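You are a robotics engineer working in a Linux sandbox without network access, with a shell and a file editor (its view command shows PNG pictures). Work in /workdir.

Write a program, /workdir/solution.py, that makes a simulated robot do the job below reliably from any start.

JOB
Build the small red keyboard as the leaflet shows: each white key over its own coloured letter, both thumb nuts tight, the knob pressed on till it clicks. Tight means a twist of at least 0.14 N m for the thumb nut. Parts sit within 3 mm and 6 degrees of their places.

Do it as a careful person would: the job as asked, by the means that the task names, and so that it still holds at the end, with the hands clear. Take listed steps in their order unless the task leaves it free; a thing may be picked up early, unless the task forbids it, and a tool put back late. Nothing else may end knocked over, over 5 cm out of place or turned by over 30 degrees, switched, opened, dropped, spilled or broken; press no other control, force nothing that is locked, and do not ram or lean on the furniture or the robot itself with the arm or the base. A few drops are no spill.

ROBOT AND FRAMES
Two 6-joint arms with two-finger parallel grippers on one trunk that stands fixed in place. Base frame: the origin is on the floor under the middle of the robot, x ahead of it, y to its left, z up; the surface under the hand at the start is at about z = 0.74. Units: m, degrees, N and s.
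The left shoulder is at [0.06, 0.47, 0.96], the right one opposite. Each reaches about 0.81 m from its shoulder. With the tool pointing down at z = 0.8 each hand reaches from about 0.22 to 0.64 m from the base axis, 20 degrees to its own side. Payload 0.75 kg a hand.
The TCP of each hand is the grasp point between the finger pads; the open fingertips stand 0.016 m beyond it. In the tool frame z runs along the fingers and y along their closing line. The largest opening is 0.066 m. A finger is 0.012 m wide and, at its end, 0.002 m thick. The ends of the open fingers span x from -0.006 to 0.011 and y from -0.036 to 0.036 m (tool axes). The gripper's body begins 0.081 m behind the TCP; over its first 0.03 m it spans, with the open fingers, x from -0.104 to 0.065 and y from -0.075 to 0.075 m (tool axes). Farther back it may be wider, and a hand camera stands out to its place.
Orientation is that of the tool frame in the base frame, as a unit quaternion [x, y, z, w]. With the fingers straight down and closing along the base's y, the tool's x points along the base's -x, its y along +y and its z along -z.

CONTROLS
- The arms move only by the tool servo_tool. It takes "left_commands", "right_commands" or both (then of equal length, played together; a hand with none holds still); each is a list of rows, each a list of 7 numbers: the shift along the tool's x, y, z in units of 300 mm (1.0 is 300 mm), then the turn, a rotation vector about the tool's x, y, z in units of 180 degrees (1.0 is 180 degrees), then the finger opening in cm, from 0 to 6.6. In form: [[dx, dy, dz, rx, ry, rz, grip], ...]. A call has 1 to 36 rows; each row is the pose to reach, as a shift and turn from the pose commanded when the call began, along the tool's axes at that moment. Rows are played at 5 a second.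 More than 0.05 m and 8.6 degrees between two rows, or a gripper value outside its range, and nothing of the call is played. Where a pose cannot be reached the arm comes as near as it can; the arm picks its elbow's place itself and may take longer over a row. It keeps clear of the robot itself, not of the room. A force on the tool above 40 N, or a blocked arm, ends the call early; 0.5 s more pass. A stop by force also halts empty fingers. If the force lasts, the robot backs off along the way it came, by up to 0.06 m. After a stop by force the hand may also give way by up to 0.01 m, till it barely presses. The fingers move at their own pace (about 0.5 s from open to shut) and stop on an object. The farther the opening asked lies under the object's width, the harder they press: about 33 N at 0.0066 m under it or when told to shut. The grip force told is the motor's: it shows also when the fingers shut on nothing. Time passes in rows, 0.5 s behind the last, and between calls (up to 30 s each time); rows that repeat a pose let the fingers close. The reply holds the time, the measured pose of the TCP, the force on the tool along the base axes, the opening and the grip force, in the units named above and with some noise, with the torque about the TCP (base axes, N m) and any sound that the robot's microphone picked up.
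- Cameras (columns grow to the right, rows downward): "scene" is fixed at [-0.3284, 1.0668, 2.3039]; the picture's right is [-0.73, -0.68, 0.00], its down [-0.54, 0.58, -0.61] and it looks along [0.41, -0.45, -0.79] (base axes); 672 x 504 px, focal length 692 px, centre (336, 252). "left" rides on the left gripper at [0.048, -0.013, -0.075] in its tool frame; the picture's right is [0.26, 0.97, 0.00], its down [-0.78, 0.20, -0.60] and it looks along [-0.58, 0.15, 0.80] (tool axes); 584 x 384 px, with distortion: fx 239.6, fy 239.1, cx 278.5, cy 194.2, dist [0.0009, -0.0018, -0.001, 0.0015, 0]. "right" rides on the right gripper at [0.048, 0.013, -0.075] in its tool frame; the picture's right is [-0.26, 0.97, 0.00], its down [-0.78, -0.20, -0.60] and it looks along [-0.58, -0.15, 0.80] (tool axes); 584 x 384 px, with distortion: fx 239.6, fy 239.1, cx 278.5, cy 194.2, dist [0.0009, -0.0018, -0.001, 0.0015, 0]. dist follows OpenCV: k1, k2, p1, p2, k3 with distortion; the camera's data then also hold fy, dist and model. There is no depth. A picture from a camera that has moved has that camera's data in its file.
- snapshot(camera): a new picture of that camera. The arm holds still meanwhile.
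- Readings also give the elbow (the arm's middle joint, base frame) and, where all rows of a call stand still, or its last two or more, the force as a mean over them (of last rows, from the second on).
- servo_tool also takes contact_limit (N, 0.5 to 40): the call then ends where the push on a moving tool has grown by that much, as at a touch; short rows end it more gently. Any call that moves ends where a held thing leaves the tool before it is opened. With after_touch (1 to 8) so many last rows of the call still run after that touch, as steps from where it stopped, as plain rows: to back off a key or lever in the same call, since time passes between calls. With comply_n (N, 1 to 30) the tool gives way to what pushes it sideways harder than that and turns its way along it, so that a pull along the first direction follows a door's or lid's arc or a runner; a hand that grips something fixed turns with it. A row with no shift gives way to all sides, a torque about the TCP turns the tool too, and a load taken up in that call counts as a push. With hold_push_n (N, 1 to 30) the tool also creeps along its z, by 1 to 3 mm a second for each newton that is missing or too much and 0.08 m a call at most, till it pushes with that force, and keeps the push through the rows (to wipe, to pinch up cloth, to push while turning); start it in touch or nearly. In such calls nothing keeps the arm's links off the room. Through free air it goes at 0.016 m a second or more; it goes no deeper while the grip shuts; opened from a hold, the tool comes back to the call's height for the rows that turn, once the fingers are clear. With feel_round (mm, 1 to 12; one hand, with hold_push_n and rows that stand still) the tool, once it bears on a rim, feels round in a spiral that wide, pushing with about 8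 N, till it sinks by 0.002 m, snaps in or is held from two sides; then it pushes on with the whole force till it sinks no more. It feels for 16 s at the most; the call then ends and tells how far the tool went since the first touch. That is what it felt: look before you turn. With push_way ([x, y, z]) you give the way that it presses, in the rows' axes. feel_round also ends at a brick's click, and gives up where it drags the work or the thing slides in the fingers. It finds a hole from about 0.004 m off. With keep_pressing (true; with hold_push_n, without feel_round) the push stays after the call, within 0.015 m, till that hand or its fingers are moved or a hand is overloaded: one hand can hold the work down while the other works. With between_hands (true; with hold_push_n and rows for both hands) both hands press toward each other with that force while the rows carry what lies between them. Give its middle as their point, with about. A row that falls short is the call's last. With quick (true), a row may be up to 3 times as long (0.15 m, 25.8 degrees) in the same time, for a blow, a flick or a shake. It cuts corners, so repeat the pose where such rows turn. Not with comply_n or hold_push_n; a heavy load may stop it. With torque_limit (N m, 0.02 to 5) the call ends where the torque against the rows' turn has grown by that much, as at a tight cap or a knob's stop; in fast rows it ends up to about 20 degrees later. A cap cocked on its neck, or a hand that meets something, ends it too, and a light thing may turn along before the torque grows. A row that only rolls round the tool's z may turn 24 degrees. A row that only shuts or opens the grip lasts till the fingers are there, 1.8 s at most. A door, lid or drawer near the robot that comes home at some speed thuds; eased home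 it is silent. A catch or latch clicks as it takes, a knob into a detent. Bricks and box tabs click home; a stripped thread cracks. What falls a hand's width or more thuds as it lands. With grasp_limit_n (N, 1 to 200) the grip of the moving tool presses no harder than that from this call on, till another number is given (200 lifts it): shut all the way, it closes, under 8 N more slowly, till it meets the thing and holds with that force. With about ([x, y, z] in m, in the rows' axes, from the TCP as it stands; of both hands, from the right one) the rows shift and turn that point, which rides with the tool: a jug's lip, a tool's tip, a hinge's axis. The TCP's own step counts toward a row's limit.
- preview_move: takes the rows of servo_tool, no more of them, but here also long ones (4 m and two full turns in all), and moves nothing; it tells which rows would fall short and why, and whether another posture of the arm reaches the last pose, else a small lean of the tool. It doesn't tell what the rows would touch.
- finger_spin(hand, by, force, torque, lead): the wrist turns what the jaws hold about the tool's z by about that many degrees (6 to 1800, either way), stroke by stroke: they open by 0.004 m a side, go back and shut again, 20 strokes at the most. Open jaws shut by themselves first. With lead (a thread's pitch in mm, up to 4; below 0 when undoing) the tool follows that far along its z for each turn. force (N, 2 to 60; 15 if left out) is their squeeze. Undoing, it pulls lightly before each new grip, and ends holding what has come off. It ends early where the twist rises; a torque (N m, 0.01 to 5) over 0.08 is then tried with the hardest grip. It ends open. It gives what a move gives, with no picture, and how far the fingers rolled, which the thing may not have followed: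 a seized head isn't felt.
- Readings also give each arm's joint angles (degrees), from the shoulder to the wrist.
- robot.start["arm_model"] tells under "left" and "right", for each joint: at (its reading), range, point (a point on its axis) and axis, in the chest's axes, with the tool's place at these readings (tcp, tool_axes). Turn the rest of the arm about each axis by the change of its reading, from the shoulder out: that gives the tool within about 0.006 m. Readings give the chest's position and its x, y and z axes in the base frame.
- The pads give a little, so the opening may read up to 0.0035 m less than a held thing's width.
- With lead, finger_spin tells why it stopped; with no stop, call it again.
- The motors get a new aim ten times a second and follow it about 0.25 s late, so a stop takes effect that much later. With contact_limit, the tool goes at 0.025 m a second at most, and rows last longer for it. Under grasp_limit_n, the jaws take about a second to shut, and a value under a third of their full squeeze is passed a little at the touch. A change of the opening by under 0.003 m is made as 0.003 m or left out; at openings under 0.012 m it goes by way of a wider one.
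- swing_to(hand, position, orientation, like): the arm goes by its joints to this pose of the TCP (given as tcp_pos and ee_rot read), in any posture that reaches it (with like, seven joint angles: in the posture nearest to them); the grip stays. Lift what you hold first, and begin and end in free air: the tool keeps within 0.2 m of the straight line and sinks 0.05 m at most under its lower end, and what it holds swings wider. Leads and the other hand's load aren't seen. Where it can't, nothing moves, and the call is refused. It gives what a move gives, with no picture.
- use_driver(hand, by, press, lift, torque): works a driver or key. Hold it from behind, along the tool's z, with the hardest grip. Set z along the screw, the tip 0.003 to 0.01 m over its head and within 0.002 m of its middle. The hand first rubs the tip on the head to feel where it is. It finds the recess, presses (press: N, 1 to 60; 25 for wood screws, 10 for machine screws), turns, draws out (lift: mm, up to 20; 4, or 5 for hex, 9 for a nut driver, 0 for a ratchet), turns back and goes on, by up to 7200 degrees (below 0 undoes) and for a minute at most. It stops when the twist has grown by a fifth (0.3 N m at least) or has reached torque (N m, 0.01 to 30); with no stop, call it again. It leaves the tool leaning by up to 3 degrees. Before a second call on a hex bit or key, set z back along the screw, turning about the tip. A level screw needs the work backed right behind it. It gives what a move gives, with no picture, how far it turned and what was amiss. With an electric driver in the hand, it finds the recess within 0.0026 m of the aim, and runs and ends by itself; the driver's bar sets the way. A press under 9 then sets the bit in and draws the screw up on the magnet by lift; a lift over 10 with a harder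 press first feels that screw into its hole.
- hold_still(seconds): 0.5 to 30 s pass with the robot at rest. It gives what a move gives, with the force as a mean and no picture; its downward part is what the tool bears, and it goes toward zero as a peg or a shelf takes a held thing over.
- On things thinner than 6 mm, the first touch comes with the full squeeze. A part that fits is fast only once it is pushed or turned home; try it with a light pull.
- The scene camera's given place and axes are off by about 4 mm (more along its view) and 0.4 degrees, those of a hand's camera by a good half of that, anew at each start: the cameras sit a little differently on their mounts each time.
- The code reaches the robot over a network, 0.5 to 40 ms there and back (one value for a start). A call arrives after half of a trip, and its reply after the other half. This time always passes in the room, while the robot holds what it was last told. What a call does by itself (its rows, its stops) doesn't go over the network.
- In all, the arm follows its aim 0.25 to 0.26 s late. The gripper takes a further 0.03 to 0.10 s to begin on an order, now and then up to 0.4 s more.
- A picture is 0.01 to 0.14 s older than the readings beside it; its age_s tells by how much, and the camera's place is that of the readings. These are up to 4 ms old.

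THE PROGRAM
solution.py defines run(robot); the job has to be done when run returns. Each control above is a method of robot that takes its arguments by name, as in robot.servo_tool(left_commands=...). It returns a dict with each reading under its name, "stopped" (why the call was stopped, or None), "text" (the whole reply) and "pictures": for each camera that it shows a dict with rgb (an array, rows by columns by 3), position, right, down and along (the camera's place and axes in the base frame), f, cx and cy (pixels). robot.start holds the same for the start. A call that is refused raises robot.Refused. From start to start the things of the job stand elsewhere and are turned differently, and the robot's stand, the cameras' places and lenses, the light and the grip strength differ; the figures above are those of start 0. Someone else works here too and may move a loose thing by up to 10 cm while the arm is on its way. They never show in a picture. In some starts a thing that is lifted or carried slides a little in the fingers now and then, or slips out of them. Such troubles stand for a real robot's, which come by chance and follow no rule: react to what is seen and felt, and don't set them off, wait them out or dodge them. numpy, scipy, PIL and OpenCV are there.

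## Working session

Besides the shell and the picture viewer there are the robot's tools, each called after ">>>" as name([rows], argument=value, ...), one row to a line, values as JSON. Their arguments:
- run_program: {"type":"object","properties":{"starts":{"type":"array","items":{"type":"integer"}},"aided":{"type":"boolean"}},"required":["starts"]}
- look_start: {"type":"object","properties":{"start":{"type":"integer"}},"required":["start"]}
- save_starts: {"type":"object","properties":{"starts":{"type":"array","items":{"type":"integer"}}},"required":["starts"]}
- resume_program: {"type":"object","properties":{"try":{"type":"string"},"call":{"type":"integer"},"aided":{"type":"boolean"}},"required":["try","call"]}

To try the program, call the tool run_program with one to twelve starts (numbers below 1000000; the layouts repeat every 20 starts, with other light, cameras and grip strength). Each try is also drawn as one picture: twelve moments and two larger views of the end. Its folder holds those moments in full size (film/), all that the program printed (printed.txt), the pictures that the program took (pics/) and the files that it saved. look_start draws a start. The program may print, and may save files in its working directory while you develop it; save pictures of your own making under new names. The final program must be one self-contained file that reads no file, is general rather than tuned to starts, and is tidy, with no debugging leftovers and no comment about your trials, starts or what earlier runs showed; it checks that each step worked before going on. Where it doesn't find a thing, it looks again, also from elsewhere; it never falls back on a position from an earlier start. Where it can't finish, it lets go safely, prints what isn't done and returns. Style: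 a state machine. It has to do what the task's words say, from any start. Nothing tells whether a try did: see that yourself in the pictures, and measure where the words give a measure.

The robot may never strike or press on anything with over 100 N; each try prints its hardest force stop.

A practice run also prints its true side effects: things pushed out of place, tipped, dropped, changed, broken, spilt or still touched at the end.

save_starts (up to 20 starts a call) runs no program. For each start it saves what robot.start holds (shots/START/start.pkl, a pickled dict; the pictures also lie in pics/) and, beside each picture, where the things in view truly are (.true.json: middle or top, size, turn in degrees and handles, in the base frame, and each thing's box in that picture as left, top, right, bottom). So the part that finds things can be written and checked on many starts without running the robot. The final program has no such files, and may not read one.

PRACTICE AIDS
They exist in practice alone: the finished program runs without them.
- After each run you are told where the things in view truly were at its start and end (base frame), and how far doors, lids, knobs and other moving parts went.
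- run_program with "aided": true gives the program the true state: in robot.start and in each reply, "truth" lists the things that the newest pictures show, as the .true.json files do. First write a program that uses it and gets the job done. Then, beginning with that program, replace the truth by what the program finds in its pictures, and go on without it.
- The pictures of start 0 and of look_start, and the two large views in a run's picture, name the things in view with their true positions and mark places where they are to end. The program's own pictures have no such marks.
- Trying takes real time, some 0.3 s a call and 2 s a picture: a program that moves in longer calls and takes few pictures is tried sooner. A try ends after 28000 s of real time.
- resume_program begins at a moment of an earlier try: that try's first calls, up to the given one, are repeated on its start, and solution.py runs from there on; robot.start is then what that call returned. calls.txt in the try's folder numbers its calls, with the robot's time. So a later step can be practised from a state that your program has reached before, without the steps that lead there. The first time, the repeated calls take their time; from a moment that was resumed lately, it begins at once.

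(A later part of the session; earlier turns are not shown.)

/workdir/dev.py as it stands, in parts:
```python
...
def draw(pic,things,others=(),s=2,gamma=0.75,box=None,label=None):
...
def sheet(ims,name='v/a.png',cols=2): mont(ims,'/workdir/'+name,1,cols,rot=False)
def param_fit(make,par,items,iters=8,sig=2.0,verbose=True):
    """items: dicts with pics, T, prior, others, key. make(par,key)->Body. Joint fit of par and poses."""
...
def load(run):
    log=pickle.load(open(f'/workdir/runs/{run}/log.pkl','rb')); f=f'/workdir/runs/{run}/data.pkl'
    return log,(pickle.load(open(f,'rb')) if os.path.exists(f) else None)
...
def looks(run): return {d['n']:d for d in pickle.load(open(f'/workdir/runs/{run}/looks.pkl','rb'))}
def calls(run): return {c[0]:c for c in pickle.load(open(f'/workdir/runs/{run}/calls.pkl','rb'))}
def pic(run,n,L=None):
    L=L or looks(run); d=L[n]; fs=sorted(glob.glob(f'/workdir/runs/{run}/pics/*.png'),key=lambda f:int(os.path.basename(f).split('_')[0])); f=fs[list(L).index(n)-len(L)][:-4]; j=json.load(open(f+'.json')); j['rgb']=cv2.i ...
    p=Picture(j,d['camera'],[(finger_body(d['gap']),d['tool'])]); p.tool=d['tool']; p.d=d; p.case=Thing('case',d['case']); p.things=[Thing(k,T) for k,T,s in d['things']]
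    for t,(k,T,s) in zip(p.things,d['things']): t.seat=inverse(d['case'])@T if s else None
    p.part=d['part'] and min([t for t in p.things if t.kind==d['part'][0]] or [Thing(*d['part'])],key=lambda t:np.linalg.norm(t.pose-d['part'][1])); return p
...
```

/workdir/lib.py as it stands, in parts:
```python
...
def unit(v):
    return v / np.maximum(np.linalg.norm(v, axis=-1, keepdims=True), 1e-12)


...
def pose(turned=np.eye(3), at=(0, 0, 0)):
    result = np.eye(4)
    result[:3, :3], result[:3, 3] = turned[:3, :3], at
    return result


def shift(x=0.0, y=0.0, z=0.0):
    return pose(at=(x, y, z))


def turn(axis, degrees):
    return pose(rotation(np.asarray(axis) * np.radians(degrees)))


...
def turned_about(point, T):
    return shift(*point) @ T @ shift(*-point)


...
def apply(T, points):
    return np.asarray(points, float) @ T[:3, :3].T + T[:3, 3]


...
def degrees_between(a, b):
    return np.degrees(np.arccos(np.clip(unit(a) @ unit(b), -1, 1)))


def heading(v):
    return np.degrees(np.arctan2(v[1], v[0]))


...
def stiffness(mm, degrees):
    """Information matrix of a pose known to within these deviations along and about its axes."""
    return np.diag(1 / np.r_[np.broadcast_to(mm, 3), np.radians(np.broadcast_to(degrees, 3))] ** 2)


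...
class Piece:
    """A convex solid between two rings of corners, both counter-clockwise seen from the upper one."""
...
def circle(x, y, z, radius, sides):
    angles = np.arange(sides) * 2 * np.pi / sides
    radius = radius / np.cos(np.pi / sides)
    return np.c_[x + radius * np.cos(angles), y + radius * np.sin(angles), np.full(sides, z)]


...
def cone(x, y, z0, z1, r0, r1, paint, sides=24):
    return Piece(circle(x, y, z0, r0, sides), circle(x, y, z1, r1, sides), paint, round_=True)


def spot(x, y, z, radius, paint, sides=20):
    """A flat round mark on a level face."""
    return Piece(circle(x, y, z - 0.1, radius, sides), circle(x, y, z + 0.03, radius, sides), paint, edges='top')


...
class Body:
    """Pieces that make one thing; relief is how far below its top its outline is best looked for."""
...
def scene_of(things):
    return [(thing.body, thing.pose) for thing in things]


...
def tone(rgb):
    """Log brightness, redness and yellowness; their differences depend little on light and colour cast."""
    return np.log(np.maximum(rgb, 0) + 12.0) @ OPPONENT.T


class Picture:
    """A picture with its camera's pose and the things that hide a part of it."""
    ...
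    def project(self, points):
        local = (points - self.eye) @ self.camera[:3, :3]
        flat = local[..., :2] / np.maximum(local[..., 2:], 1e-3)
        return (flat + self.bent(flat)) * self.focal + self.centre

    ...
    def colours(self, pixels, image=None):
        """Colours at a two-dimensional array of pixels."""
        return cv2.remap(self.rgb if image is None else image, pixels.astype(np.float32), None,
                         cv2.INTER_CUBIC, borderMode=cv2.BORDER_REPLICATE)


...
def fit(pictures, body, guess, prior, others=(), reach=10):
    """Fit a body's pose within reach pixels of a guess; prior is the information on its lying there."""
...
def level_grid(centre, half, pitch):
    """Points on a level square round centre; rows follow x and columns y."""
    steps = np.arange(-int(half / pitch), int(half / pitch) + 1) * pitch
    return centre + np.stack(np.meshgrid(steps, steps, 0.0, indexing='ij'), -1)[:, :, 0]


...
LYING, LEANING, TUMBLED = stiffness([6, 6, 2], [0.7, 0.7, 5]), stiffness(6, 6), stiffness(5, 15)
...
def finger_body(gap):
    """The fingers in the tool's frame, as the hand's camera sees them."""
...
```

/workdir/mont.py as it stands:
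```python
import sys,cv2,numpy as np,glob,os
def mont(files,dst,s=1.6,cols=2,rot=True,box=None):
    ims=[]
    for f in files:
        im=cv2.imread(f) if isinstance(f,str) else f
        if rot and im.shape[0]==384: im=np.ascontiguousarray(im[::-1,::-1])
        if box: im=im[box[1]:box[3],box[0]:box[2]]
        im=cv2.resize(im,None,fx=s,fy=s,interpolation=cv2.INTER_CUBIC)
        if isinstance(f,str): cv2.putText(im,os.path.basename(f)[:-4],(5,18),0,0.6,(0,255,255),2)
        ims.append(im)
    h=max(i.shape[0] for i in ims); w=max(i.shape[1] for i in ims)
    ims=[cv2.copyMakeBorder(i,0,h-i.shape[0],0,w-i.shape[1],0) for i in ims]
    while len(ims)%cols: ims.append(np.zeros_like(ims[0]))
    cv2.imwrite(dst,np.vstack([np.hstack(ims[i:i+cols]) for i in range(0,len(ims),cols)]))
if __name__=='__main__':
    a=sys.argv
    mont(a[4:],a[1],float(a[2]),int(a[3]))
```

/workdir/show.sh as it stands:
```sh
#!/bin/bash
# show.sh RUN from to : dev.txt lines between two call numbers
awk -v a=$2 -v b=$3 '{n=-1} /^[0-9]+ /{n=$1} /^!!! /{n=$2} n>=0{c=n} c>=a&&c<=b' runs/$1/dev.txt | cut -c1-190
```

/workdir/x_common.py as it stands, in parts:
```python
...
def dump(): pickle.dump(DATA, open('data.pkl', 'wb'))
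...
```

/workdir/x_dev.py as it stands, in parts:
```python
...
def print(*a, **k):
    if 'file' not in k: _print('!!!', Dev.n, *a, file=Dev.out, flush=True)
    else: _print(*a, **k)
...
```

```bash
cd /workdir; ./show.sh 034_start161 1154 1290 | head -70; echo; grep -n "thumb nut\|DROP nut" runs/034_start164/dev.txt | head; ./show.sh 034_start164 1195 1290 | head -50
```

```text
!!! 1154 pick: the part has slipped from the fingers
1154 RECOVER
1156 SEARCH
    forgot []
    [1172] seen nut 0.80/35 [311.4  18.6 755.1] [-1.  -0.8 -1.1  0.7  3.2 -0.4]
    closer 17 [('nut', [311, 18, 754], 0)] missing []
1172 CHOOSE right thumb nut
    plan nut [310.8  17.7 754. ] tilt 0 left cost 0.0 tips [0. 0. 4.] pitch 0 open 36 
1172 INSPECT
    [1175] seen nut 0.74/36 [310.8  17.7 754. ] [ 0.4  0.2 -0.9  0.1 -0.  -0.1]
    plan nut [311.2  17.9 753.1] tilt 0 left cost 0.0 tips [0. 0. 4.] pitch 0 open 36 
1175 PICK
    [1179] hover 0.71/38 [-0.2 -0.2 -0.7 -0.  -0.1 -0.1]
    settle 1 calls 0.60
    gap 21.3 at [0.9 0.  0.7 0.1 0.2 0.1]
1183 ALIGN
    [1189] see_load 0.71/35 [ 0.5 -0.1 -0.4 -2.6 -1.1 -0. ]
    held True [ 1.8  0.1  0.3 -1.1 -2.6 -0. ]
    [1189] follow_case 0.72/568 [ 0.6 -0.7 -0.5 -0.1 -0.2 -0.1]
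    settle 4 calls 0.46
1193 THREAD
    [1197] see_load 0.68/35 [ 0.2 -0.2  0.2 -0.3 -1.2 -0. ]
    held True [ 1.7 -0.1  0.5 -2.3 -2.9 -0. ]
    off seat [ 1.2 -1.9]
1198 RUN_DOWN
    [1202] stroke [125.    0.  285.    8.2   0.1] turned 285 False tips [-0.8  1.8  6.2]
    [1206] stroke [125.    0.  285.    8.2   0.1] turned 285 False tips [-0.1  1.8  6.2]
    [1210] stroke [125.    0.  285.    8.2   0.1] turned 285 False tips [-0.6  2.   6.5]
    [1216] stroke [125.    0.  285.    8.2   0.1] turned 284 False tips [-0.3 -0.2  4.1]
    [1224] stroke [125.    0.  285.    8.2   0.1] turned 285 False tips [ 0.3 -0.2  5. ]
    [1228] stroke [125.    0.  285.    8.2   0.1] turned 285 False tips [-0.4  0.9  5.8]
    [1234] stroke [125.    0.  285.    8.2   0.1] turned 284 False tips [-0.3  0.3  7. ]
    [1240] stroke [125.    0.  285.    8.2   0.1] turned 285 False tips [-0.3  0.2  7.3]
    [1246] stroke [125.    0.  285.    8.2   0.1] turned 285 False tips [0.1 1.2 7.5]
    [1252] stroke [125.    0.  285.    8.2   0.1] turned 285 False tips [0.2 0.9 7.8]
    [1258] stroke [125.    0.  285.    8.2   0.1] turned 285 False tips [-0.3  0.1  7.9]
!!! 1258 run_down: the nut does not come to a stop
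1258 RECOVER
1259 FIND_NUT
    [1266] follow_case 0.67/778 [ 0.4  0.4 -0.3 -0.1 -0.1 -0. ]
    [1266] seen_in_seat 0.72/38 [-0.  -0.1 -2.3  0.8 -0.   0. ]
    off seat [ 0.1 -2.3]
    off seat [ 0.1 -2.3]
    settle 2 calls 0.82
1271 RUN_DOWN
    [1274] stroke [125.    0.  285.    8.2   0.1] turned 286 False tips [-0.8  0.   4.2]
    [1280] stroke [125.    0.  285.    8.2   0.1] turned 285 False tips [-0.5  0.2  4.6]
    [1286] stroke [125.    0.  285.    8.2   0.1] turned 285 False tips [-0.   0.3  4.5]
    [1290] stroke [125.    0.  285.    8.2   0.1] turned 285 False tips [ 0.3 -0.3  5.2]
    [1294] stroke [125.    0.  285.    8.2   0.1] turned 285 False tips [-0.8 -0.4  5.1]
    [1298] stroke [125.    0.  285.    8.2   0.1] turned 285 False tips [-0.7 -0.4  5.2]
    [1302] stroke [125.    0.  285.    8.2   0.1] turned 284 False tips [-1.3 -0.3  5.2]
    [1306] stroke [125.    0.  285.    8.2   0.1] turned 285 False tips [-1.6 -0.3  5.4]
    [1310] stroke [125.    0.  285.    8.2   0.1] turned 285 False tips [-0.9 -0.3  5.5]
    [1314] stroke [125.    0.  285.    8.2   0.1] turned 285 False tips [-0.3 -0.3  5.9]
    [1318] stroke [125.    0.  285.    8.2   0.1] turned 285 False tips [-0.9 -0.1  5.1]

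551:969 CHOOSE left thumb nut
560:    DROP nut [380.7  -6.1 792.7]
567:1001 CHOOSE left thumb nut
579:1024 CHOOSE left thumb nut
588:    DROP nut [371.9   2.1 825.7]
596:1058 CHOOSE left thumb nut
638:1170 CHOOSE right thumb nut
650:1196 CHOOSE right thumb nut
659:    DROP nut [376.9   1.3 822.4]
666:1230 CHOOSE right thumb nut
1196 CHOOSE right thumb nut
    plan nut [373.9   0.  752.5] tilt 0 left cost 0.0 tips [0. 0. 4.] pitch 0 open 36 
1196 INSPECT
    [1201] seen nut 0.80/36 [373.9   0.  752.5] [ 0.2 -0.4  0.6  0.   0.1  0. ]
    plan nut [373.5  -0.3 753.1] tilt 0 left cost 0.0 tips [0. 0. 4.] pitch 0 open 36 
1201 PICK
    [1205] hover 0.83/38 [ 0.  -0.6  0.3  0.1 -0.   0. ]
    settle 4 calls 0.67
    gap 21.9 at [-1.1  0.9  0.6 -0.2 -0.1  0.1]
    DROP nut [376.9   1.3 822.4]
!!! 1215 pick: the part has slipped from the fingers
1215 RECOVER
1217 SEARCH
    forgot []
    [1230] seen nut 0.74/35 [414.4  -6.5 750.2] [-0.   0.5  1.3 -0.1  0.   0.2]
    closer 17 [('nut', [414, -6, 751], 0)] missing []
1230 CHOOSE right thumb nut
    plan nut [414.3  -6.  751.4] tilt 0 left cost 1.0 tips [0. 0. 4.] pitch 0 open 36 
1230 INSPECT
    [1235] seen nut 0.82/38 [414.3  -6.  751.4] [-0.2 -0.6  0.1  0.2  0.1 -0.2]
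    plan nut [414.1  -6.6 751.5] tilt 0 left cost 1.1 tips [0. 0. 4.] pitch 0 open 36 
1235 PICK
    [1240] hover 0.77/39 [-0.2 -0.1 -0.4 -0.1 -0.2 -0. ]
    settle 1 calls 0.67
    gap 21.6 at [ 0.8 -0.3  1.9  0.   0.4  0.2]
1244 ALIGN
    [1250] see_load 0.67/36 [ 0.4 -0.2 -0.6 -2.1 -0.7  0. ]
    held True [ 1.4  0.2  1.4 -0.7 -2.1  0. ]
    [1250] follow_case 0.74/618 [-0.3 -0.1 -0.1 -0.   0.   0.1]
    settle 8 calls 0.27
1258 THREAD
    [1262] see_load 0.63/35 [ 0.  -0.   0.2  0.6 -0.4  0. ]
    held True [ 1.1  0.1  1.6 -1.  -1.5  0. ]
    off seat [ 0.9 -3.3]
1263 RUN_DOWN
    [1271] stroke [125.    0.  285.    8.2   0.1] turned 285 False tips [-0.4  0.   5.3]
    [1275] stroke [125.    0.  285.    8.2   0.1] turned 285 False tips [0.9 1.4 6.5]
    [1279] stroke [125.    0.  285.    8.2   0.1] turned 285 False tips [0.3 0.9 6. ]
    [1283] stroke [125.    0.  285.    8.2   0.1] turned 285 False tips [ 0.7 -0.   6.2]
    [1289] stroke [125.    0.  285.    8.2   0.1] turned 285 False tips [1.  1.4 7.9]
    [1297] stroke [125.    0.  285.    8.2   0.1] turned 285 False tips [-0.4  0.3  7. ]
    [1305] stroke [125.    0.  285.    8.2   0.1] turned 285 False tips [ 0.2 -0.2  7.4]
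    [1311] stroke [125.    0.  285.    8.2   0.1] turned 285 False tips [-0.1 -0.3  6.3]
    [1319] stroke [125.    0.  285.    8.2   0.1] turned 285 False tips [-0.5 -2.4  6. ]
    [1327] stroke [125.    0.  285.    8.2   0.1] turned 285 False tips [ 0.4 -0.6  3.9]
    [1331] stroke [125.    0.  285.    8.2   0.1] turned 285 False tips [ 0.3 -0.2  5.8]
```

```bash
cd /workdir; export OMP_NUM_THREADS=1 OPENBLAS_NUM_THREADS=1; cat > t_b.py <<'E'
from dev import *
ims=[]
for run,ns in (('034_start161',(1142,1146,1052,1175,1179,1189,1139,1266)),('034_start164',(1201,1205,1235,1240,1250,1262))):
    L=looks(run); C=calls(run)
    for n in ns:
        p=pic(run,n,L); t=p.part
        if L[n]['state'] in('check','find_nut'): pass
        px=p.size-p.project(t.middle); r=p.focal[0]*22/np.linalg.norm(t.middle-p.eye)
        im=draw(p,[],s=150/r,box=(max(0,px[0]-r),max(0,px[1]-r),max(0,px[0]-r)+2*r,max(0,px[1]-r)+2*r),label='%s %d'%(run[-3:],n))
        ims.append(cv2.resize(im,(300,300)))
    print([ (t['name'],np.round(np.array(t['centre'])*1000,1).tolist(),t.get('tilt')) for n in ns for t in C[n][4]['truth'] if 'nut' in t['name']])
sheet(ims,cols=4)
E
python t_b.py
```

```text
[('thumb nut', [420.0, 383.0, 797.0], 0), ('thumb nut', [420.0, 383.0, 797.0], 0), ('thumb nut', [420.0, 382.0, 821.0], 1), ('thumb nut', [420.0, 383.0, 797.0], 0), ('thumb nut', [420.0, 383.0, 797.0], 0), ('thumb nut', [420.0, 383.0, 797.0], 0), ('thumb nut', [420.0, 383.0, 797.0], 0), ('thumb nut', [420.0, 383.0, 797.0], 0)]
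[('thumb nut', [373.0, -2.0, 752.0], 0), ('thumb nut', [373.0, -2.0, 752.0], 0), ('thumb nut', [414.0, -9.0, 752.0], 180), ('thumb nut', [414.0, -9.0, 752.0], 180), ('thumb nut', [473.0, 345.0, 797.0], 0), ('thumb nut', [488.0, 130.0, 799.0], 177)]
```

View /workdir/v/a.png

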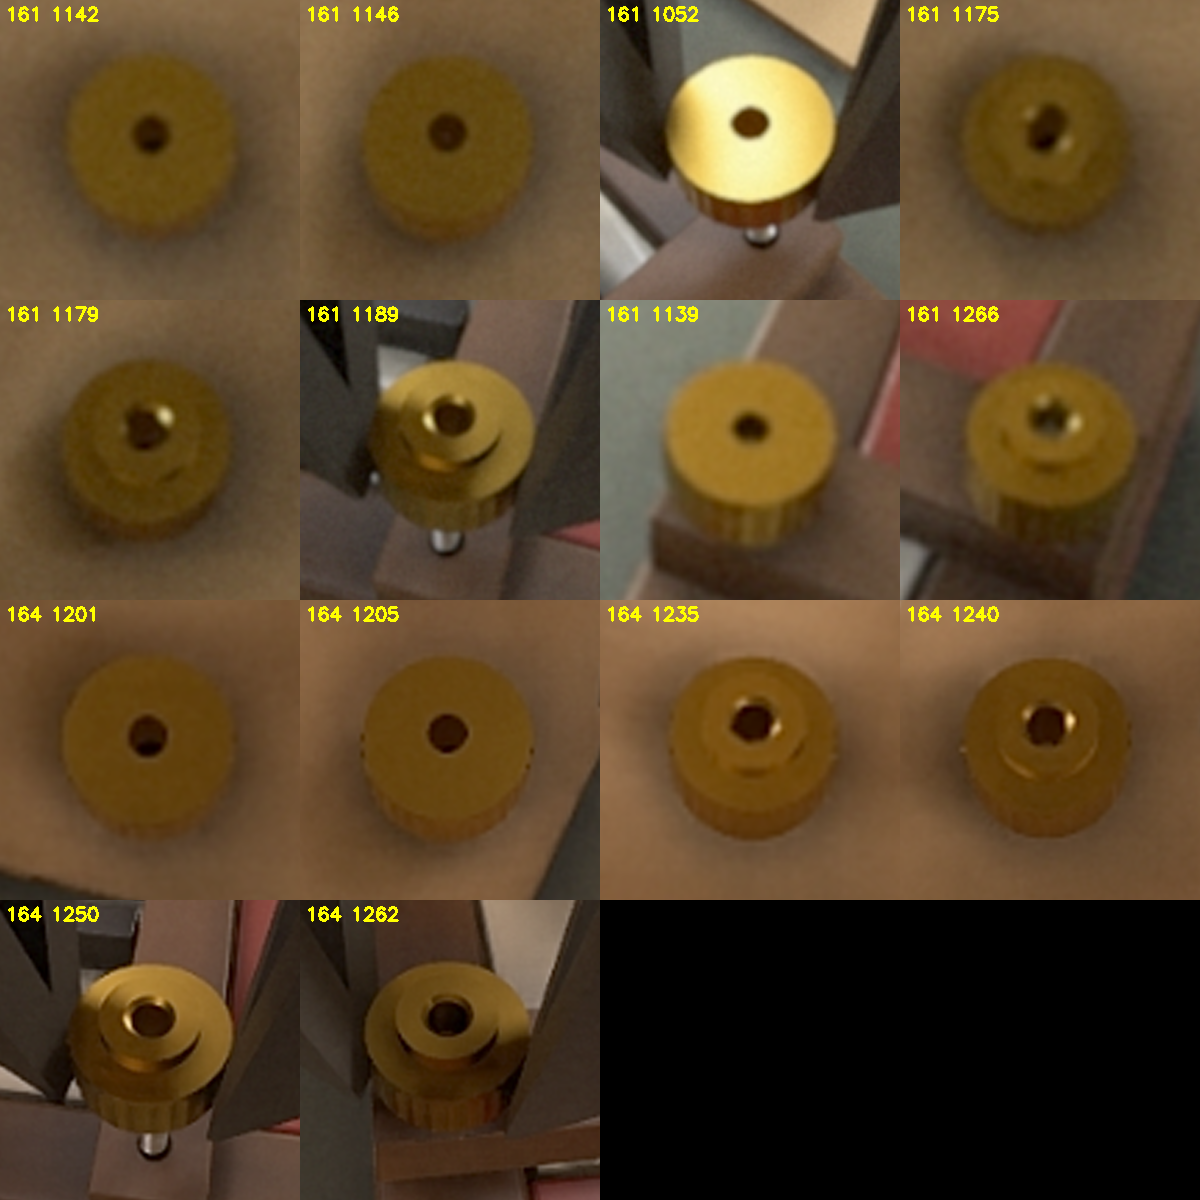

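```bash
cd /workdir; cat src/70_planner.py
```

```text
# ---------------------------------------------------------------------------
# Planning: how to grip a part, and where to set it down to grip it anew.
# ---------------------------------------------------------------------------

def hand_points(opening):
    """Points on the fingers and the palm in the tool's frame, and the room that each needs round it."""
    fingers = [(x, side * (opening / 2 + y), 16 - 74 * share)
               for share in (0, 0.07, 0.15, 0.25, 0.4, 0.6, 1) for side in (1, -1)
               for x in np.linspace(-6 - 25 * share, 11 + 13 * share, 4) for y in (0, 2 + 31 * share)]
    return np.vstack([fingers, PALM]), np.r_[np.zeros(len(fingers)), np.full(len(PALM), 7.0)]


class Grasp:
    """The tool's pose in a part's frame. With a fitting grasp the part can go to its seat."""

    def __init__(self, tips, width, slack, cost, fitting):
        self.tool, self.width, self.opening = tips @ DOWN @ shift(*-TIP), width, width + 2 * slack
        self.cost, self.fitting = cost + (7 - slack) / 6, fitting

    def clear_of(self, other):
        """Whether two hands can have these grasps at the same time."""
        hands = [apply(grasp.tool, hand_points(opening)[0]) for grasp, opening in ((self, self.width), (other, other.opening))]
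        return cdist(*hands).min() > 15


def long_grasps(kind, depth, balance, sections):
    """Grasps across sections (y, left, right, height) of a part with its weight at y = balance.

    The rail's place in the fingers can be told only with the camera over one of its holes.
    """
    for section, side, pitch, flip, slack in product(sections, range(0, 360, 90), range(-30, 31, 15), (90, -90), (7, 4)):
        y, left, right, height = section
        fitting = side == pitch == 0 and height > BODIES[kind].high[2] - 1 and (kind != 'rail' or y * np.sign(flip) < -60)
        width, thickness = (height, right - left) if side % 180 else (right - left, height)
        tips_height = max(thickness - depth, 3.5) + abs(pitch) / 10
        tips = (shift((left + right) / 2, y, height / 2) @ turn(Y, side) @ shift(z=tips_height - thickness / 2)
                @ turn(X, pitch) @ turn(Z, flip))
        grasp = Grasp(tips, width, slack, abs(y - balance) / 50 + abs(pitch) / 40, fitting)
        if apply(inverse(grasp.tool), BODIES[kind].corners)[:, 2].min() > -55:
            yield grasp


def round_grasps(middle, width):
    for pitch, slack in product(range(-165, 181, 15), (7, 4)):
        tips = shift(z=middle) @ turn(X, pitch) @ shift(z=-4 if abs(pitch) < 130 else 0) @ turn(Z, 90)
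        yield Grasp(tips, width, slack, abs(pitch) / 90, pitch == 0)


GRASPS = {
    'black': list(long_grasps('black', 14.5, -8, [(y, -5.7, 5.7, 31) for y in (-24, -8, 6)] + [(30, -5.7, 5.7, 20)])),
    'rail': list(long_grasps('rail', 10, 0, [(y, -10.8, 10.8, 14) for y in (-65, -20, 20, 65)])),
    'nut': list(round_grasps(8, 22.5)), 'knob': list(round_grasps(11, 20)),
    **{note: list(long_grasps(note, 7, -20, [(y, -HEAD, HEAD, 20) for y in (-52, -30)]
                              + [(y, *TAILS[note], 20) for y in (3, 25, 48)])) for note in NOTES}}


def symmetries(kind):
    return np.array([turn(Z, yaw) for yaw in range(0, 360, 15 if kind in ROUND else 180 if kind == 'rail' else 360)])


class Relief:
    """How much level room there is beside some things, at any height."""

    SIZE = np.array([700, 1500])

    def __init__(self, centre, scene):
        self.origin = centre[:2] - self.SIZE / 2
        self.heights = np.full(self.SIZE, TABLE, np.float32)
        solids = [apply(T, piece.corners) for body, T in scene for piece in body.pieces if piece.edges != 'top']
        for corners in sorted(solids, key=lambda corners: corners[:, 2].max()):
            outline = cv2.convexHull(np.int32((corners[:, :2] - self.origin).round())[:, ::-1].copy())
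            cv2.fillConvexPoly(self.heights, outline, 2.0 * round(corners[:, 2].max() / 2))
        self.levels = np.unique(self.heights)
        self.maps = np.array([np.clip(self.distance(self.heights < level) - self.distance(self.heights >= level), -60, 60)
                              for level in np.r_[self.levels, np.inf]], np.float16)

    @staticmethod
    def distance(mask):
        return cv2.distanceTransform(np.uint8(mask), cv2.DIST_L2, 5)

    def cells(self, points):
        return tuple(np.moveaxis(np.clip((points[..., :2] - self.origin).round(), 0, self.SIZE - 1).astype(int), -1, 0))

    def room(self, points, under):
        """From each point to the nearest thing that comes up to so far under it; negative inside."""
        return self.maps[(np.searchsorted(self.levels, points[..., 2] - under), *self.cells(points))].astype(float)

    def highest(self, point, radius):
        return self.heights[self.cells(level_grid(point, radius, 1))].max()


class Plan:
    """Which arm grips a part how, and where it brings it: to its seat if rest is None.

    At its rest the part is set down, or else taken over by the other hand with the onward plan.
    """

    def __init__(self, cost, arm, grasp, symmetry=np.eye(4), rest=None, onward=None):
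        self.cost, self.arm, self.grasp, self.symmetry, self.rest, self.onward = cost, arm, grasp, symmetry, rest, onward


class Planner:
    REGRIP_COST, MEETING_POINT = 3.0, (350, 0, 930)

    def __init__(self, bench, thing, seat, failed):
        self.bench, self.thing, self.seat, self.failed = bench, thing, seat, failed
        self.grasps, self.turns = GRASPS[thing.kind], symmetries(thing.kind)
        self.relief = Relief(bench.case.middle, bench.scene(thing) + scene_of(bench.boards))
        self.pose = shift(z=max(0.0, sunk(thing, bench.ground) - 1)) @ thing.pose
        self.toppled = thing.pose[2, 2] < 0.7

    def strain(self, arm, tools):
        """The cost of some poses for an arm: near its full stretch, near the leaflet, or with the wrist wound up."""
        spare = arm.chain.spare_reach(shift(z=HOVER) @ tools)
        wound = 1 - (tools[:, :2, 0] * unit(arm.chain.shoulder[:2] - tools[:, :2, 3])).sum(1)
        cost = 2 * (1 - spare / 40).clip(0) ** 2 + 0.25 * wound ** 2 + self.bench.overreach(tools) / 8
        return np.where(spare > 7, cost, np.inf)

    def costs(self, arm, grasp, poses, least_room):
        """The cost of having the hand at a grasp, for each of some poses of the part."""
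        tools = poses @ grasp.tool
        costs = np.where((tools[:, 2, 2] < -0.45) & (np.abs(tools[:, 2, 1]) < 0.6), 4 * np.abs(tools[:, 2, 1]), np.inf)
        chosen = np.isfinite(costs) & (arm.chain.spare_reach(tools) > 7)
        points, needs = hand_points(grasp.opening) if chosen.any() else (np.zeros((1, 3)), 0)
        room = (self.relief.room(apply_each(tools[chosen], points), 1.5 + needs) - 1.5 * needs).min(1)
        crowding = np.where(room > least_room, 2 * (1 - room / 6).clip(0) ** 2, np.inf)
        costs[chosen] += grasp.cost + 1.5 * self.failed.count(grasp) + crowding + self.strain(arm, tools[chosen])
        return np.where(chosen, costs, np.inf)

    def picks(self, arms, grasps):
        """The ways to pick the part up, the cheapest first."""
        poses = self.pose @ self.turns
        plans = [Plan(cost, arm, grasp, symmetry) for arm, grasp in product(arms, grasps)
                 for cost, symmetry in zip(self.costs(arm, grasp, poses, -3), self.turns) if np.isfinite(cost)]
        return (plan for plan in sorted(plans, key=lambda plan: plan.cost)
                if plan.arm.reaches(self.pose @ plan.symmetry @ plan.grasp.tool))

    def fitting(self):
        """The grasps with which the left arm can bring the part to its seat, and what that costs."""
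        left, grasps = self.bench.left, [grasp for grasp in self.grasps if grasp.fitting]
        if self.thing.kind in ROUND:
            return dict.fromkeys(grasps, 0.0)
        tools = {grasp: self.bench.case.pose @ shift(z=10) @ self.seat @ grasp.tool for grasp in grasps}
        return {grasp: self.strain(left, T[None])[0] for grasp, T in tools.items() if left.reaches(T)}

    def free_poses(self, attitude):
        """The poses, so turned, in which the part has level and known ground under it and room round it."""
        bench, body, kind = self.bench, self.thing.body, self.thing.kind
        centre = np.r_[bench.case.middle[0] - 40, 0 if self.toppled and kind not in ROUND else 0.5 * self.thing.middle[1].clip(0), TABLE]
        spots = level_grid(centre, 240, 10).reshape(-1, 3)
        known = np.vstack([apply(thing.pose, thing.body.corners) for thing in bench.boards + [bench.case]])
        bounds = ConvexHull(known[:, :2]).equations
        spots = spots[((spots[:, :2] @ bounds[:, :2].T + bounds[:, 2]).max(1) < -15) & (spots[:, 0] < bench.case.middle[0] + 70)]
        spots[:, 2] += BOARD * bench.on_boards(spots)
        spots = spots[self.relief.room(spots, -2) > 12]
        poses = []
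        for yaw in range(0, 360, 15):
            T = resting(kind, (0, 0), 0, turn(Z, yaw) @ attitude)
            outline = apply(T, body.points[::3]) * (1, 1, 0)
            foot = spots[:, None] + 0.7 * outline[::3]
            level = (bench.on_boards(foot) == (spots[:, 2:] > TABLE)).all(1)
            room = self.relief.room(spots[:, None] + outline, -2).min(1)
            poses += [(shift(*spot) @ T, (1 - gap / 16).clip(0) ** 2) for spot, gap in zip(spots[level], room[level]) if gap > 4]
        return np.array([T for T, _ in poses]).reshape(-1, 4, 4), np.array([cost for _, cost in poses])

    @cached_property
    def rests(self):
        """For each attitude to set the part down in: the poses, and what it costs to go on from there.

        A round part rights itself from a lean, and is turned over by way of lying on its side.
        """
        kind, (poses, costs) = self.thing.kind, self.free_poses(np.eye(4))
        onward = [cost + self.costs(self.bench.left, grasp, poses, 1) for grasp, cost in self.fitting().items()]
        costs = costs + np.min(onward + [np.full(len(poses), np.inf)], axis=0)
        best = np.argsort(costs)[:min(1200, np.isfinite(costs).sum())]
        rests = [(poses[best], costs[best])]
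        if kind in ROUND:
            rests += [(poses[best] @ resting(kind, (0, 0), 0, turn(X, lean)), costs[best] + abs(lean) / 12)
                      for lean in (20, -20, 40, -40)]
        if kind in ROUND and self.pose[2, 2] < -0.3:
            poses, costs = self.free_poses(turn(X, 90))
            onward = [self.costs(arm, grasp, poses, 4) for arm, grasp in product(self.bench.arms, self.grasps)
                      if -0.8 < grasp.tool[2, 2] < -0.4 and grasp.tool[1, 2] < 0 and grasp.opening > grasp.width + 10]
            costs = costs + np.min(onward, axis=0) + 2 * self.REGRIP_COST
            rests += [(poses @ turned_about(self.thing.body.centre, turn(X, lean) @ turn(Z, yaw)), costs + lean / 12)
                      for lean, yaw in product((0, 15), (0, 180))]
        return rests

    def with_rest(self, plan):
        """A pick, with the best place to set the part down from it; or None."""
        options = []
        for poses, onward in self.rests:
            way = np.linalg.norm(poses[:, :3, 3] - self.thing.middle, axis=1)
            costs = onward + self.costs(plan.arm, plan.grasp, poses, 1) + way / 400
            options += [(costs[i], poses[i]) for i in np.argsort(costs)[:6] if np.isfinite(costs[i])]
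        for cost, rest in sorted(options, key=lambda option: option[0]):
            if plan.arm.reaches(rest @ plan.grasp.tool):
                return Plan(plan.cost + cost + self.REGRIP_COST, plan.arm, plan.grasp, plan.symmetry, rest)
        return None

    def meeting(self, giving, taking):
        """A cost, and the pose in the air at which a part is most easily passed from one hand to the other."""
        across = giving.grasp.tool[:3, 2] - taking.grasp.tool[:3, 2]
        facing, options = turned_onto(across, np.sign(taking.arm.chain.shoulder[1]) * Y), [(np.inf, None)]
        for roll in range(0, 360, 20):
            T = shift(*self.MEETING_POINT) @ turn(Y, roll) @ facing @ shift(*-self.thing.body.centre)
            tools = [(plan.arm, T @ plan.grasp.tool @ shift(z=-back)) for plan in (giving, taking) for back in (0, BACK_OFF)]
            postures = [arm.posture(tool, 20) if tool[2, 2] < 0.1 else None for arm, tool in tools]
            if all(joints is not None for joints in postures):
                options.append((sum(0.1 * joints[3] ** 2 + 0.05 * joints[5] ** 2 + 0.2 / joints[4] for joints in postures), T))
        return min(options, key=lambda option: option[0])

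    def hand_overs(self, picks):
        """Plans in which the other hand takes a toppled part by its top and sets it down upright."""
        from_top = [grasp for grasp in self.grasps if grasp.tool[2, 2] < -0.99 and grasp.opening > grasp.width + 10]
        takings = list(filter(None, (self.with_rest(Plan(0, arm, grasp)) for arm, grasp in product(self.bench.arms, from_top))))
        pairs = [(giving, taking) for giving, taking in product(picks, takings)
                 if giving.arm is not taking.arm and giving.grasp.clear_of(taking.grasp)]
        for giving, taking in sorted(pairs, key=lambda pair: pair[0].cost + pair[1].cost)[:16]:
            cost, meeting = self.meeting(giving, taking)
            if meeting is not None:
                yield Plan(giving.cost + taking.cost + cost, giving.arm, giving.grasp, giving.symmetry, meeting, taking)

    def best(self):
        """The cheapest plan, or None."""
        fitting, plans = self.fitting(), []
        for plan in self.picks([self.bench.left], fitting):
            plans.append(Plan(plan.cost + fitting[plan.grasp], plan.arm, plan.grasp, plan.symmetry))
        if min([plan.cost for plan in plans], default=np.inf) > self.REGRIP_COST + 1:
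            cheapest = {}
            for plan in self.picks(self.bench.arms, self.grasps):
                cheapest.setdefault((plan.arm, plan.grasp), plan)
            picks = list(cheapest.values())[:50]
            plans += filter(None, map(self.with_rest, picks))
            if not plans and self.thing.kind not in ROUND:
                plans += self.hand_overs(picks)
        return min(plans, key=lambda plan: plan.cost, default=None)
```

```bash
cd /workdir; export OMP_NUM_THREADS=1 OPENBLAS_NUM_THREADS=1; cat > t_b.py <<'E'
from dev import *
def make(par,key):
    return Body([cone(0,0,par['h'],13,par['R'],par['R'],'brass'),cone(0,0,0,par['h'],par['r'],par['r'],'brass',24),spot(0,0,13,2.45,'hole',12),
       Piece(circle(0,0,-0.03,par['c'],12),circle(0,0,0.1,par['c'],12),'hole')])
items=[];ims=[]
for run,ns in (('034_start161',(1189,1197,1266)),('034_start164',(1250,1262,1240))):
    L=looks(run)
    for n in ns:
        p=pic(run,n,L); t=p.part; sc=scene_of([x for x in p.things if x is not t]+[p.case])
        f=fit([p],t.body,t.pose,stiffness(3,3),sc,8)
        T=f.pose@turned_about(np.array([0,0,8.05]),turn(X,180))
        items.append(dict(pics=[p],T=T,prior=stiffness(2,3),others=sc,key=0))
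par=param_fit(make,dict(h=3.1,R=11.4,r=7.0,c=2.6),items)
b=make(par,0)
for it in items:
    p=it['pics'][0]; m=apply(it['T'],b.centre); px=p.size-p.project(m); r=p.focal[0]*20/np.linalg.norm(m-p.eye)
    ims.append(cv2.resize(draw(p,[(b,it['T'])],it['others'],s=200/r,box=(max(0,px[0]-r),max(0,px[1]-r),max(0,px[0]-r)+2*r,max(0,px[1]-r)+2*r)),(400,400)))
sheet(ims,cols=3)
# all nut attitudes in truth
for run in sorted(glob.glob('runs/0[23]*')):
    if not os.path.exists(run+'/calls.pkl'): continue
    run=run[5:]; C=calls(run); seq=[]
    for n,c in C.items():
        for t in c[4].get('truth',[]):
            if 'nut' in t['name'] and t.get('tilt',0)>25 and t['centre'][2]<0.77 and (not seq or abs(seq[-1][1]-t['tilt'])>10): seq.append((n,t['tilt']))
    if seq: print(run,seq)
E
python t_b.py
```

```text
h=2.46(0.17) R=11.35(0.10) r=6.58(0.11) c=2.82(0.05)
scores [0.76 0.74 0.77 0.74 0.71 0.8 ]
026_start6 [(296, 90)]
029_start112 [(1, 44)]
031_start152 [(1, 44)]
032_start172 [(1, 44)]
033_start189 [(34, 42)]
033_start192 [(1, 44), (727, 32)]
034_start164 [(985, 180)]
```

View /workdir/v/a.png

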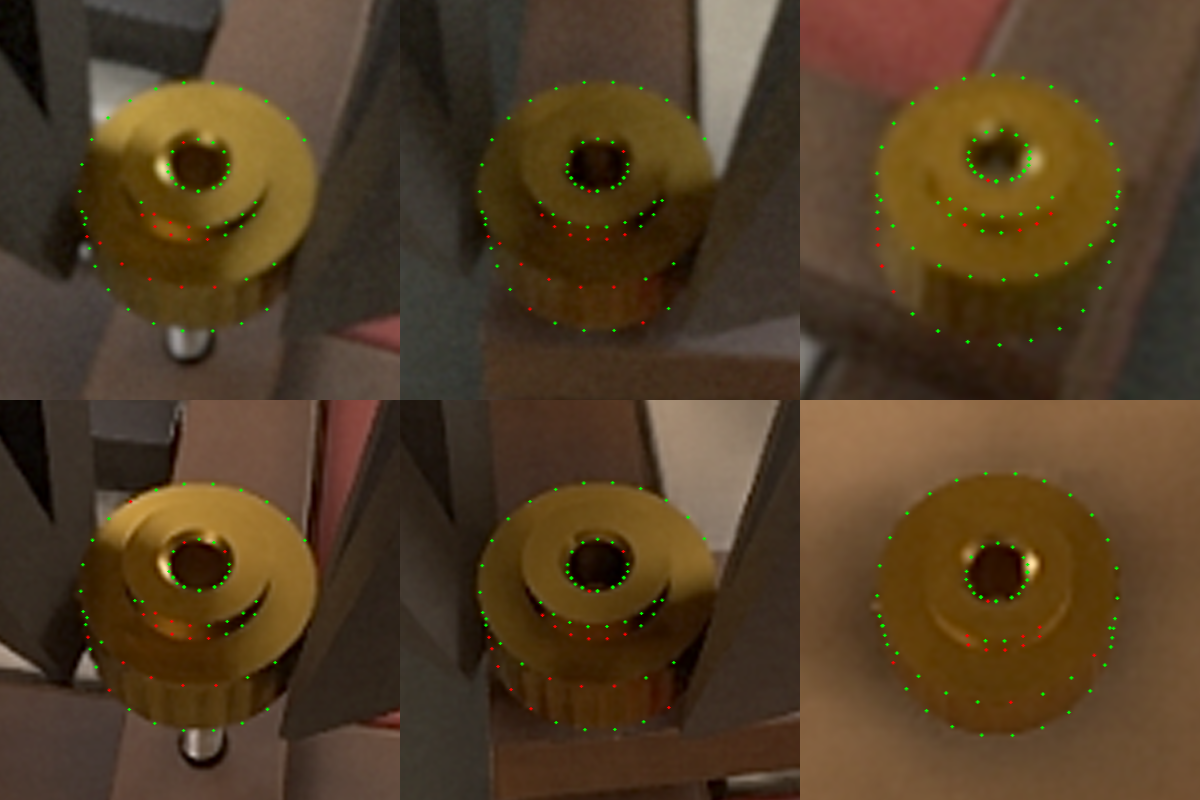

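```bash
cd /workdir; export OMP_NUM_THREADS=1 OPENBLAS_NUM_THREADS=1; ./show.sh 034_start164 969 1075 | cut -c1-170; cat > t_c.py <<'E'
from dev import *
out=[]
for run in sorted(glob.glob('runs/03[1234]*')):
    if not os.path.exists(run+'/looks.pkl'): continue
    run=run[5:]; L=looks(run)
    for n,d in L.items():
        if d['part'] and d['part'][0]=='nut' and d['state'] in ('inspect','pick','align','set_down'):
            p=pic(run,n,L); t=p.part
            sc=scene_of([x for x in p.things if x is not t]+[p.case])
            f=fit([p],t.body,t.pose,LEANING,sc,12)
            if f.score>0.55: p.rgb=p.rgb.astype('u1'); out.append((run,n,d['state'],p,f,sc))
pickle.dump([(r,n,s,p.rgb,p.focal,p.centre,p.distortion,p.camera,p.d['gap'],p.tool,f.pose,f.score) for r,n,s,p,f,sc in out],open('cache/nuts.pkl','wb')); print(len(out))
E
python t_c.py
```

```text
969 CHOOSE left thumb nut
    plan nut [377.5  -8.3 753.1] tilt 0 left cost 0.1 tips [0. 0. 4.] pitch 0 open 36 
969 INSPECT
    [972] seen nut 0.83/36 [377.5  -8.3 753.1] [-0.3 -0.2  0.2 -0.   0.2 -0.3]
    plan nut [377.2  -8.6 753.3] tilt 0 left cost 0.1 tips [0. 0. 4.] pitch 0 open 36 
972 PICK
    [976] hover 0.81/39 [ 0.  -0.2  0.2  0.2 -0.1 -0. ]
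    settle 4 calls 0.78
    gap 21.6 at [-0.5 -0.7 -0.9  0.1 -0.   0.3]
    DROP nut [380.7  -6.1 792.7]
!!! 986 pick: the part has slipped from the fingers
986 RECOVER
988 SEARCH
    forgot []
    [1001] seen nut 0.77/34 [419.1 -10.4 749.1] [-0.5  0.1  2.1 -0.2 -0.1 -0. ]
    closer 17 [('nut', [419, -10, 751], 0)] missing []
1001 CHOOSE left thumb nut
    plan nut [418.6 -10.3 751.3] tilt 0 right cost 3.7 tips [0. 0. 4.] pitch 0 open 36 rest [373.9   0.  746. ] tilt 0
1001 INSPECT
    [1005] seen nut 0.74/36 [418.6 -10.3 751.3] [ 0.4  0.2 -0.2 -0.  -0.  -0.3]
    plan nut [419.  -10.1 751. ] tilt 0 right cost 3.7 tips [0. 0. 4.] pitch 0 open 36 rest [373.9   0.  746. ] tilt 0
1005 PICK
    [1009] hover 0.76/38 [-0.  -0.6 -0.3 -0.2 -0.1  0. ]
    settle 3 calls 0.43
    gap 21.3 at [ 1.5  1.   1.4 -0.1  0.4 -0.2]
1015 SET_DOWN
    [1020] see_load 0.72/34 [-0.1  0.1 -0.6 -1.1  1.  -0. ]
    held True [ 2.1  0.2  0.8  1.  -1.1 -0. ]
1024 CHOOSE left thumb nut
    plan nut [373.9   0.  752.5] tilt 0 left cost 0.0 tips [0. 0. 4.] pitch 0 open 36 
1024 INSPECT
    [1029] seen nut 0.76/37 [373.9   0.  752.5] [ 1.6 -1.8 -0.3  0.1  0.1 -0.1]
    plan nut [372.1  -1.6 752.2] tilt 0 left cost 0.0 tips [0. 0. 4.] pitch 0 open 36 
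1029 PICK
    [1033] hover 0.79/38 [-0.1 -0.6 -0.6  0.  -0.   0. ]
    settle 1 calls 0.63
    gap 21.9 at [-0.3 -0.8  1.7 -0.  -0.   0.4]
    DROP nut [371.9   2.1 825.7]
!!! 1040 pick: the part has slipped from the fingers
1040 RECOVER
1042 SEARCH
    forgot []
    [1055] seen nut 0.84/37 [362.9 -29.8 751.2] [ 0.8 -0.7  0.5 -0.4 -3.5  2.1]
    [1058] seen nut 0.76/72 [362.9 -29.8 751.2] [  2.9  -2.8   3.6 -21.4   4.5 138.1]
    closer 17 [('nut', [360, -29, 754], 0)] missing []
1058 CHOOSE left thumb nut
    plan nut [359.9 -29.4 753.8] tilt 0 left cost 0.4 tips [0. 0. 4.] pitch 0 open 36 
1058 INSPECT
    [1062] seen nut 0.82/38 [359.9 -29.4 753.8] [ 3.3  0.  -2.1  3.5 -9.1 -0.1]
    [1065] seen nut 0.73/75 [359.9 -29.4 753.8] [ 0.9 -0.6 -0.5  0.1  0.1 -0.1]
    plan nut [360.8 -30.1 753.3] tilt 0 left cost 0.5 tips [0. 0. 4.] pitch 0 open 36 
1065 PICK
    [1070] hover 0.76/39 [ 0.3 -0.4  0.3  0.1 -0.  -0. ]
    settle 3 calls 0.31
    gap 21.6 at [-0.6 -0.5  0.   0.1 -0.2 -0.1]
363
```

```bash
cd /workdir; export OMP_NUM_THREADS=1 OPENBLAS_NUM_THREADS=1; cat > t_d.py <<'E'
from dev import *
D=pickle.load(open('cache/nuts.pkl','rb'))
def mk(d):
    r,n,s,rgb,focal,centre,dist,cam,gap,tool,T,score=d
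    p=Picture(dict(rgb=rgb,f=focal[0],fy=focal[1],cx=centre[0],cy=centre[1],dist=dist),cam,[(finger_body(gap),tool)]); return p
def flipped(r,n): return (r=='034_start161' and n>1154) or (r=='034_start164' and (986<n<1040 or n>1215))
def feats(p,T):
    sight=unit(apply(T,[0,0,13])-p.eye); local=T[:3,:3].T@sight; th=degrees_between(-sight,T[:3,2])
    F=T@turn(Z,heading(local))@shift(z=13)      # x points away from the camera
    rad=np.arange(0,10.1,0.5); ang=np.radians(np.arange(0,360,10))
    pts=np.stack([rad[:,None]*np.cos(ang),rad[:,None]*np.sin(ang),0*rad[:,None]*ang],-1)
    v=tone(p.colours(p.project(apply(F,pts))))[...,0]
    # hole centroid
    g=level_grid(np.zeros(3),6,0.25); w=tone(p.colours(p.project(apply(F,g))))[...,0]; med=np.median(v[12:]); dark=np.clip(med-w-0.4*(med-w.min()),0,None)*(np.linalg.norm(g,axis=2)<6)
    c=(g*dark[...,None]).sum((0,1))/dark.sum()
    vs=ndimage.gaussian_filter(v,(0.6,1.0),mode=('nearest','wrap'))
    bend=np.abs(vs[:-6]+vs[6:]-2*vs[3:-3])   # centred at rad[3:-3]
    ring=bend[8:]   # 5.5..8.5 uses 4..10
    return th,c[0]/np.tan(np.radians(th)),np.percentile(ring,90),np.percentile(ring,50),(vs[5:10].max()-np.median(vs[10:14]))
if __name__=='__main__':
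    rows=[]
    for d in D:
        if d[10][2,2]<0.97: continue
        rows.append((flipped(d[0],d[1]),d[2],d[0],d[1],feats(mk(d),d[10])))
    for st in (('inspect',),('pick',),('align','set_down')):
        A=np.array([r[4] for r in rows if r[1] in st and not r[0]]); print(st,len(A)); print(np.percentile(A,[0,5,50,95,98,100],axis=0).round(3).tolist())
        for r in rows:
            if r[1] in st and r[0]: print('   FLIP',r[2],r[3],np.round(r[4],3).tolist())
E
python t_d.py
```

```text
('inspect',) 121
[[4.544, -25.177, 0.025, 0.01, 0.037], [5.36, -5.404, 0.036, 0.014, 0.05], [13.668, -1.602, 0.062, 0.026, 0.094], [25.377, 0.134, 0.173, 0.066, 0.151], [34.595, 7.995, 0.33, 0.079, 0.404], [35.695, 23.148, 0.413, 0.109, 0.743]]
   FLIP 034_start161 1175 [15.597, -0.003, 0.223, 0.107, 0.491]
   FLIP 034_start164 1005 [14.512, 0.162, 0.242, 0.101, 0.821]
   FLIP 034_start164 1029 [12.361, -1.84, 0.28, 0.13, 0.772]
   FLIP 034_start164 1235 [28.466, 1.541, 0.309, 0.115, 0.713]
('pick',) 109
[[3.652, -4.366, 0.02, 0.009, 0.029], [9.144, -2.974, 0.028, 0.012, 0.048], [20.889, 0.138, 0.053, 0.021, 0.083], [22.814, 0.414, 0.113, 0.044, 0.127], [24.017, 0.452, 0.119, 0.049, 0.173], [24.823, 0.564, 0.155, 0.073, 0.253]]
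   FLIP 034_start161 1179 [21.974, 1.375, 0.268, 0.1, 1.189]
   FLIP 034_start164 1009 [22.87, 1.509, 0.348, 0.081, 0.105]
   FLIP 034_start164 1033 [22.107, 1.178, 0.348, 0.131, 1.167]
   FLIP 034_start164 1240 [25.934, 1.401, 0.269, 0.095, 1.139]
('align', 'set_down') 112
[[5.639, -9.893, 0.037, 0.007, 0.081], [15.006, -1.724, 0.042, 0.01, 0.092], [30.275, 0.006, 0.079, 0.019, 0.189], [33.031, 1.642, 0.165, 0.044, 0.72], [40.476, 11.047, 0.176, 0.051, 0.883], [42.397, 21.3, 0.222, 0.053, 0.9]]
   FLIP 034_start161 1189 [36.838, 0.55, 0.666, 0.137, 0.644]
   FLIP 034_start164 1020 [33.442, 2.195, 0.405, 0.149, 1.4]
   FLIP 034_start164 1250 [36.398, 1.407, 0.699, 0.162, 0.803]
```

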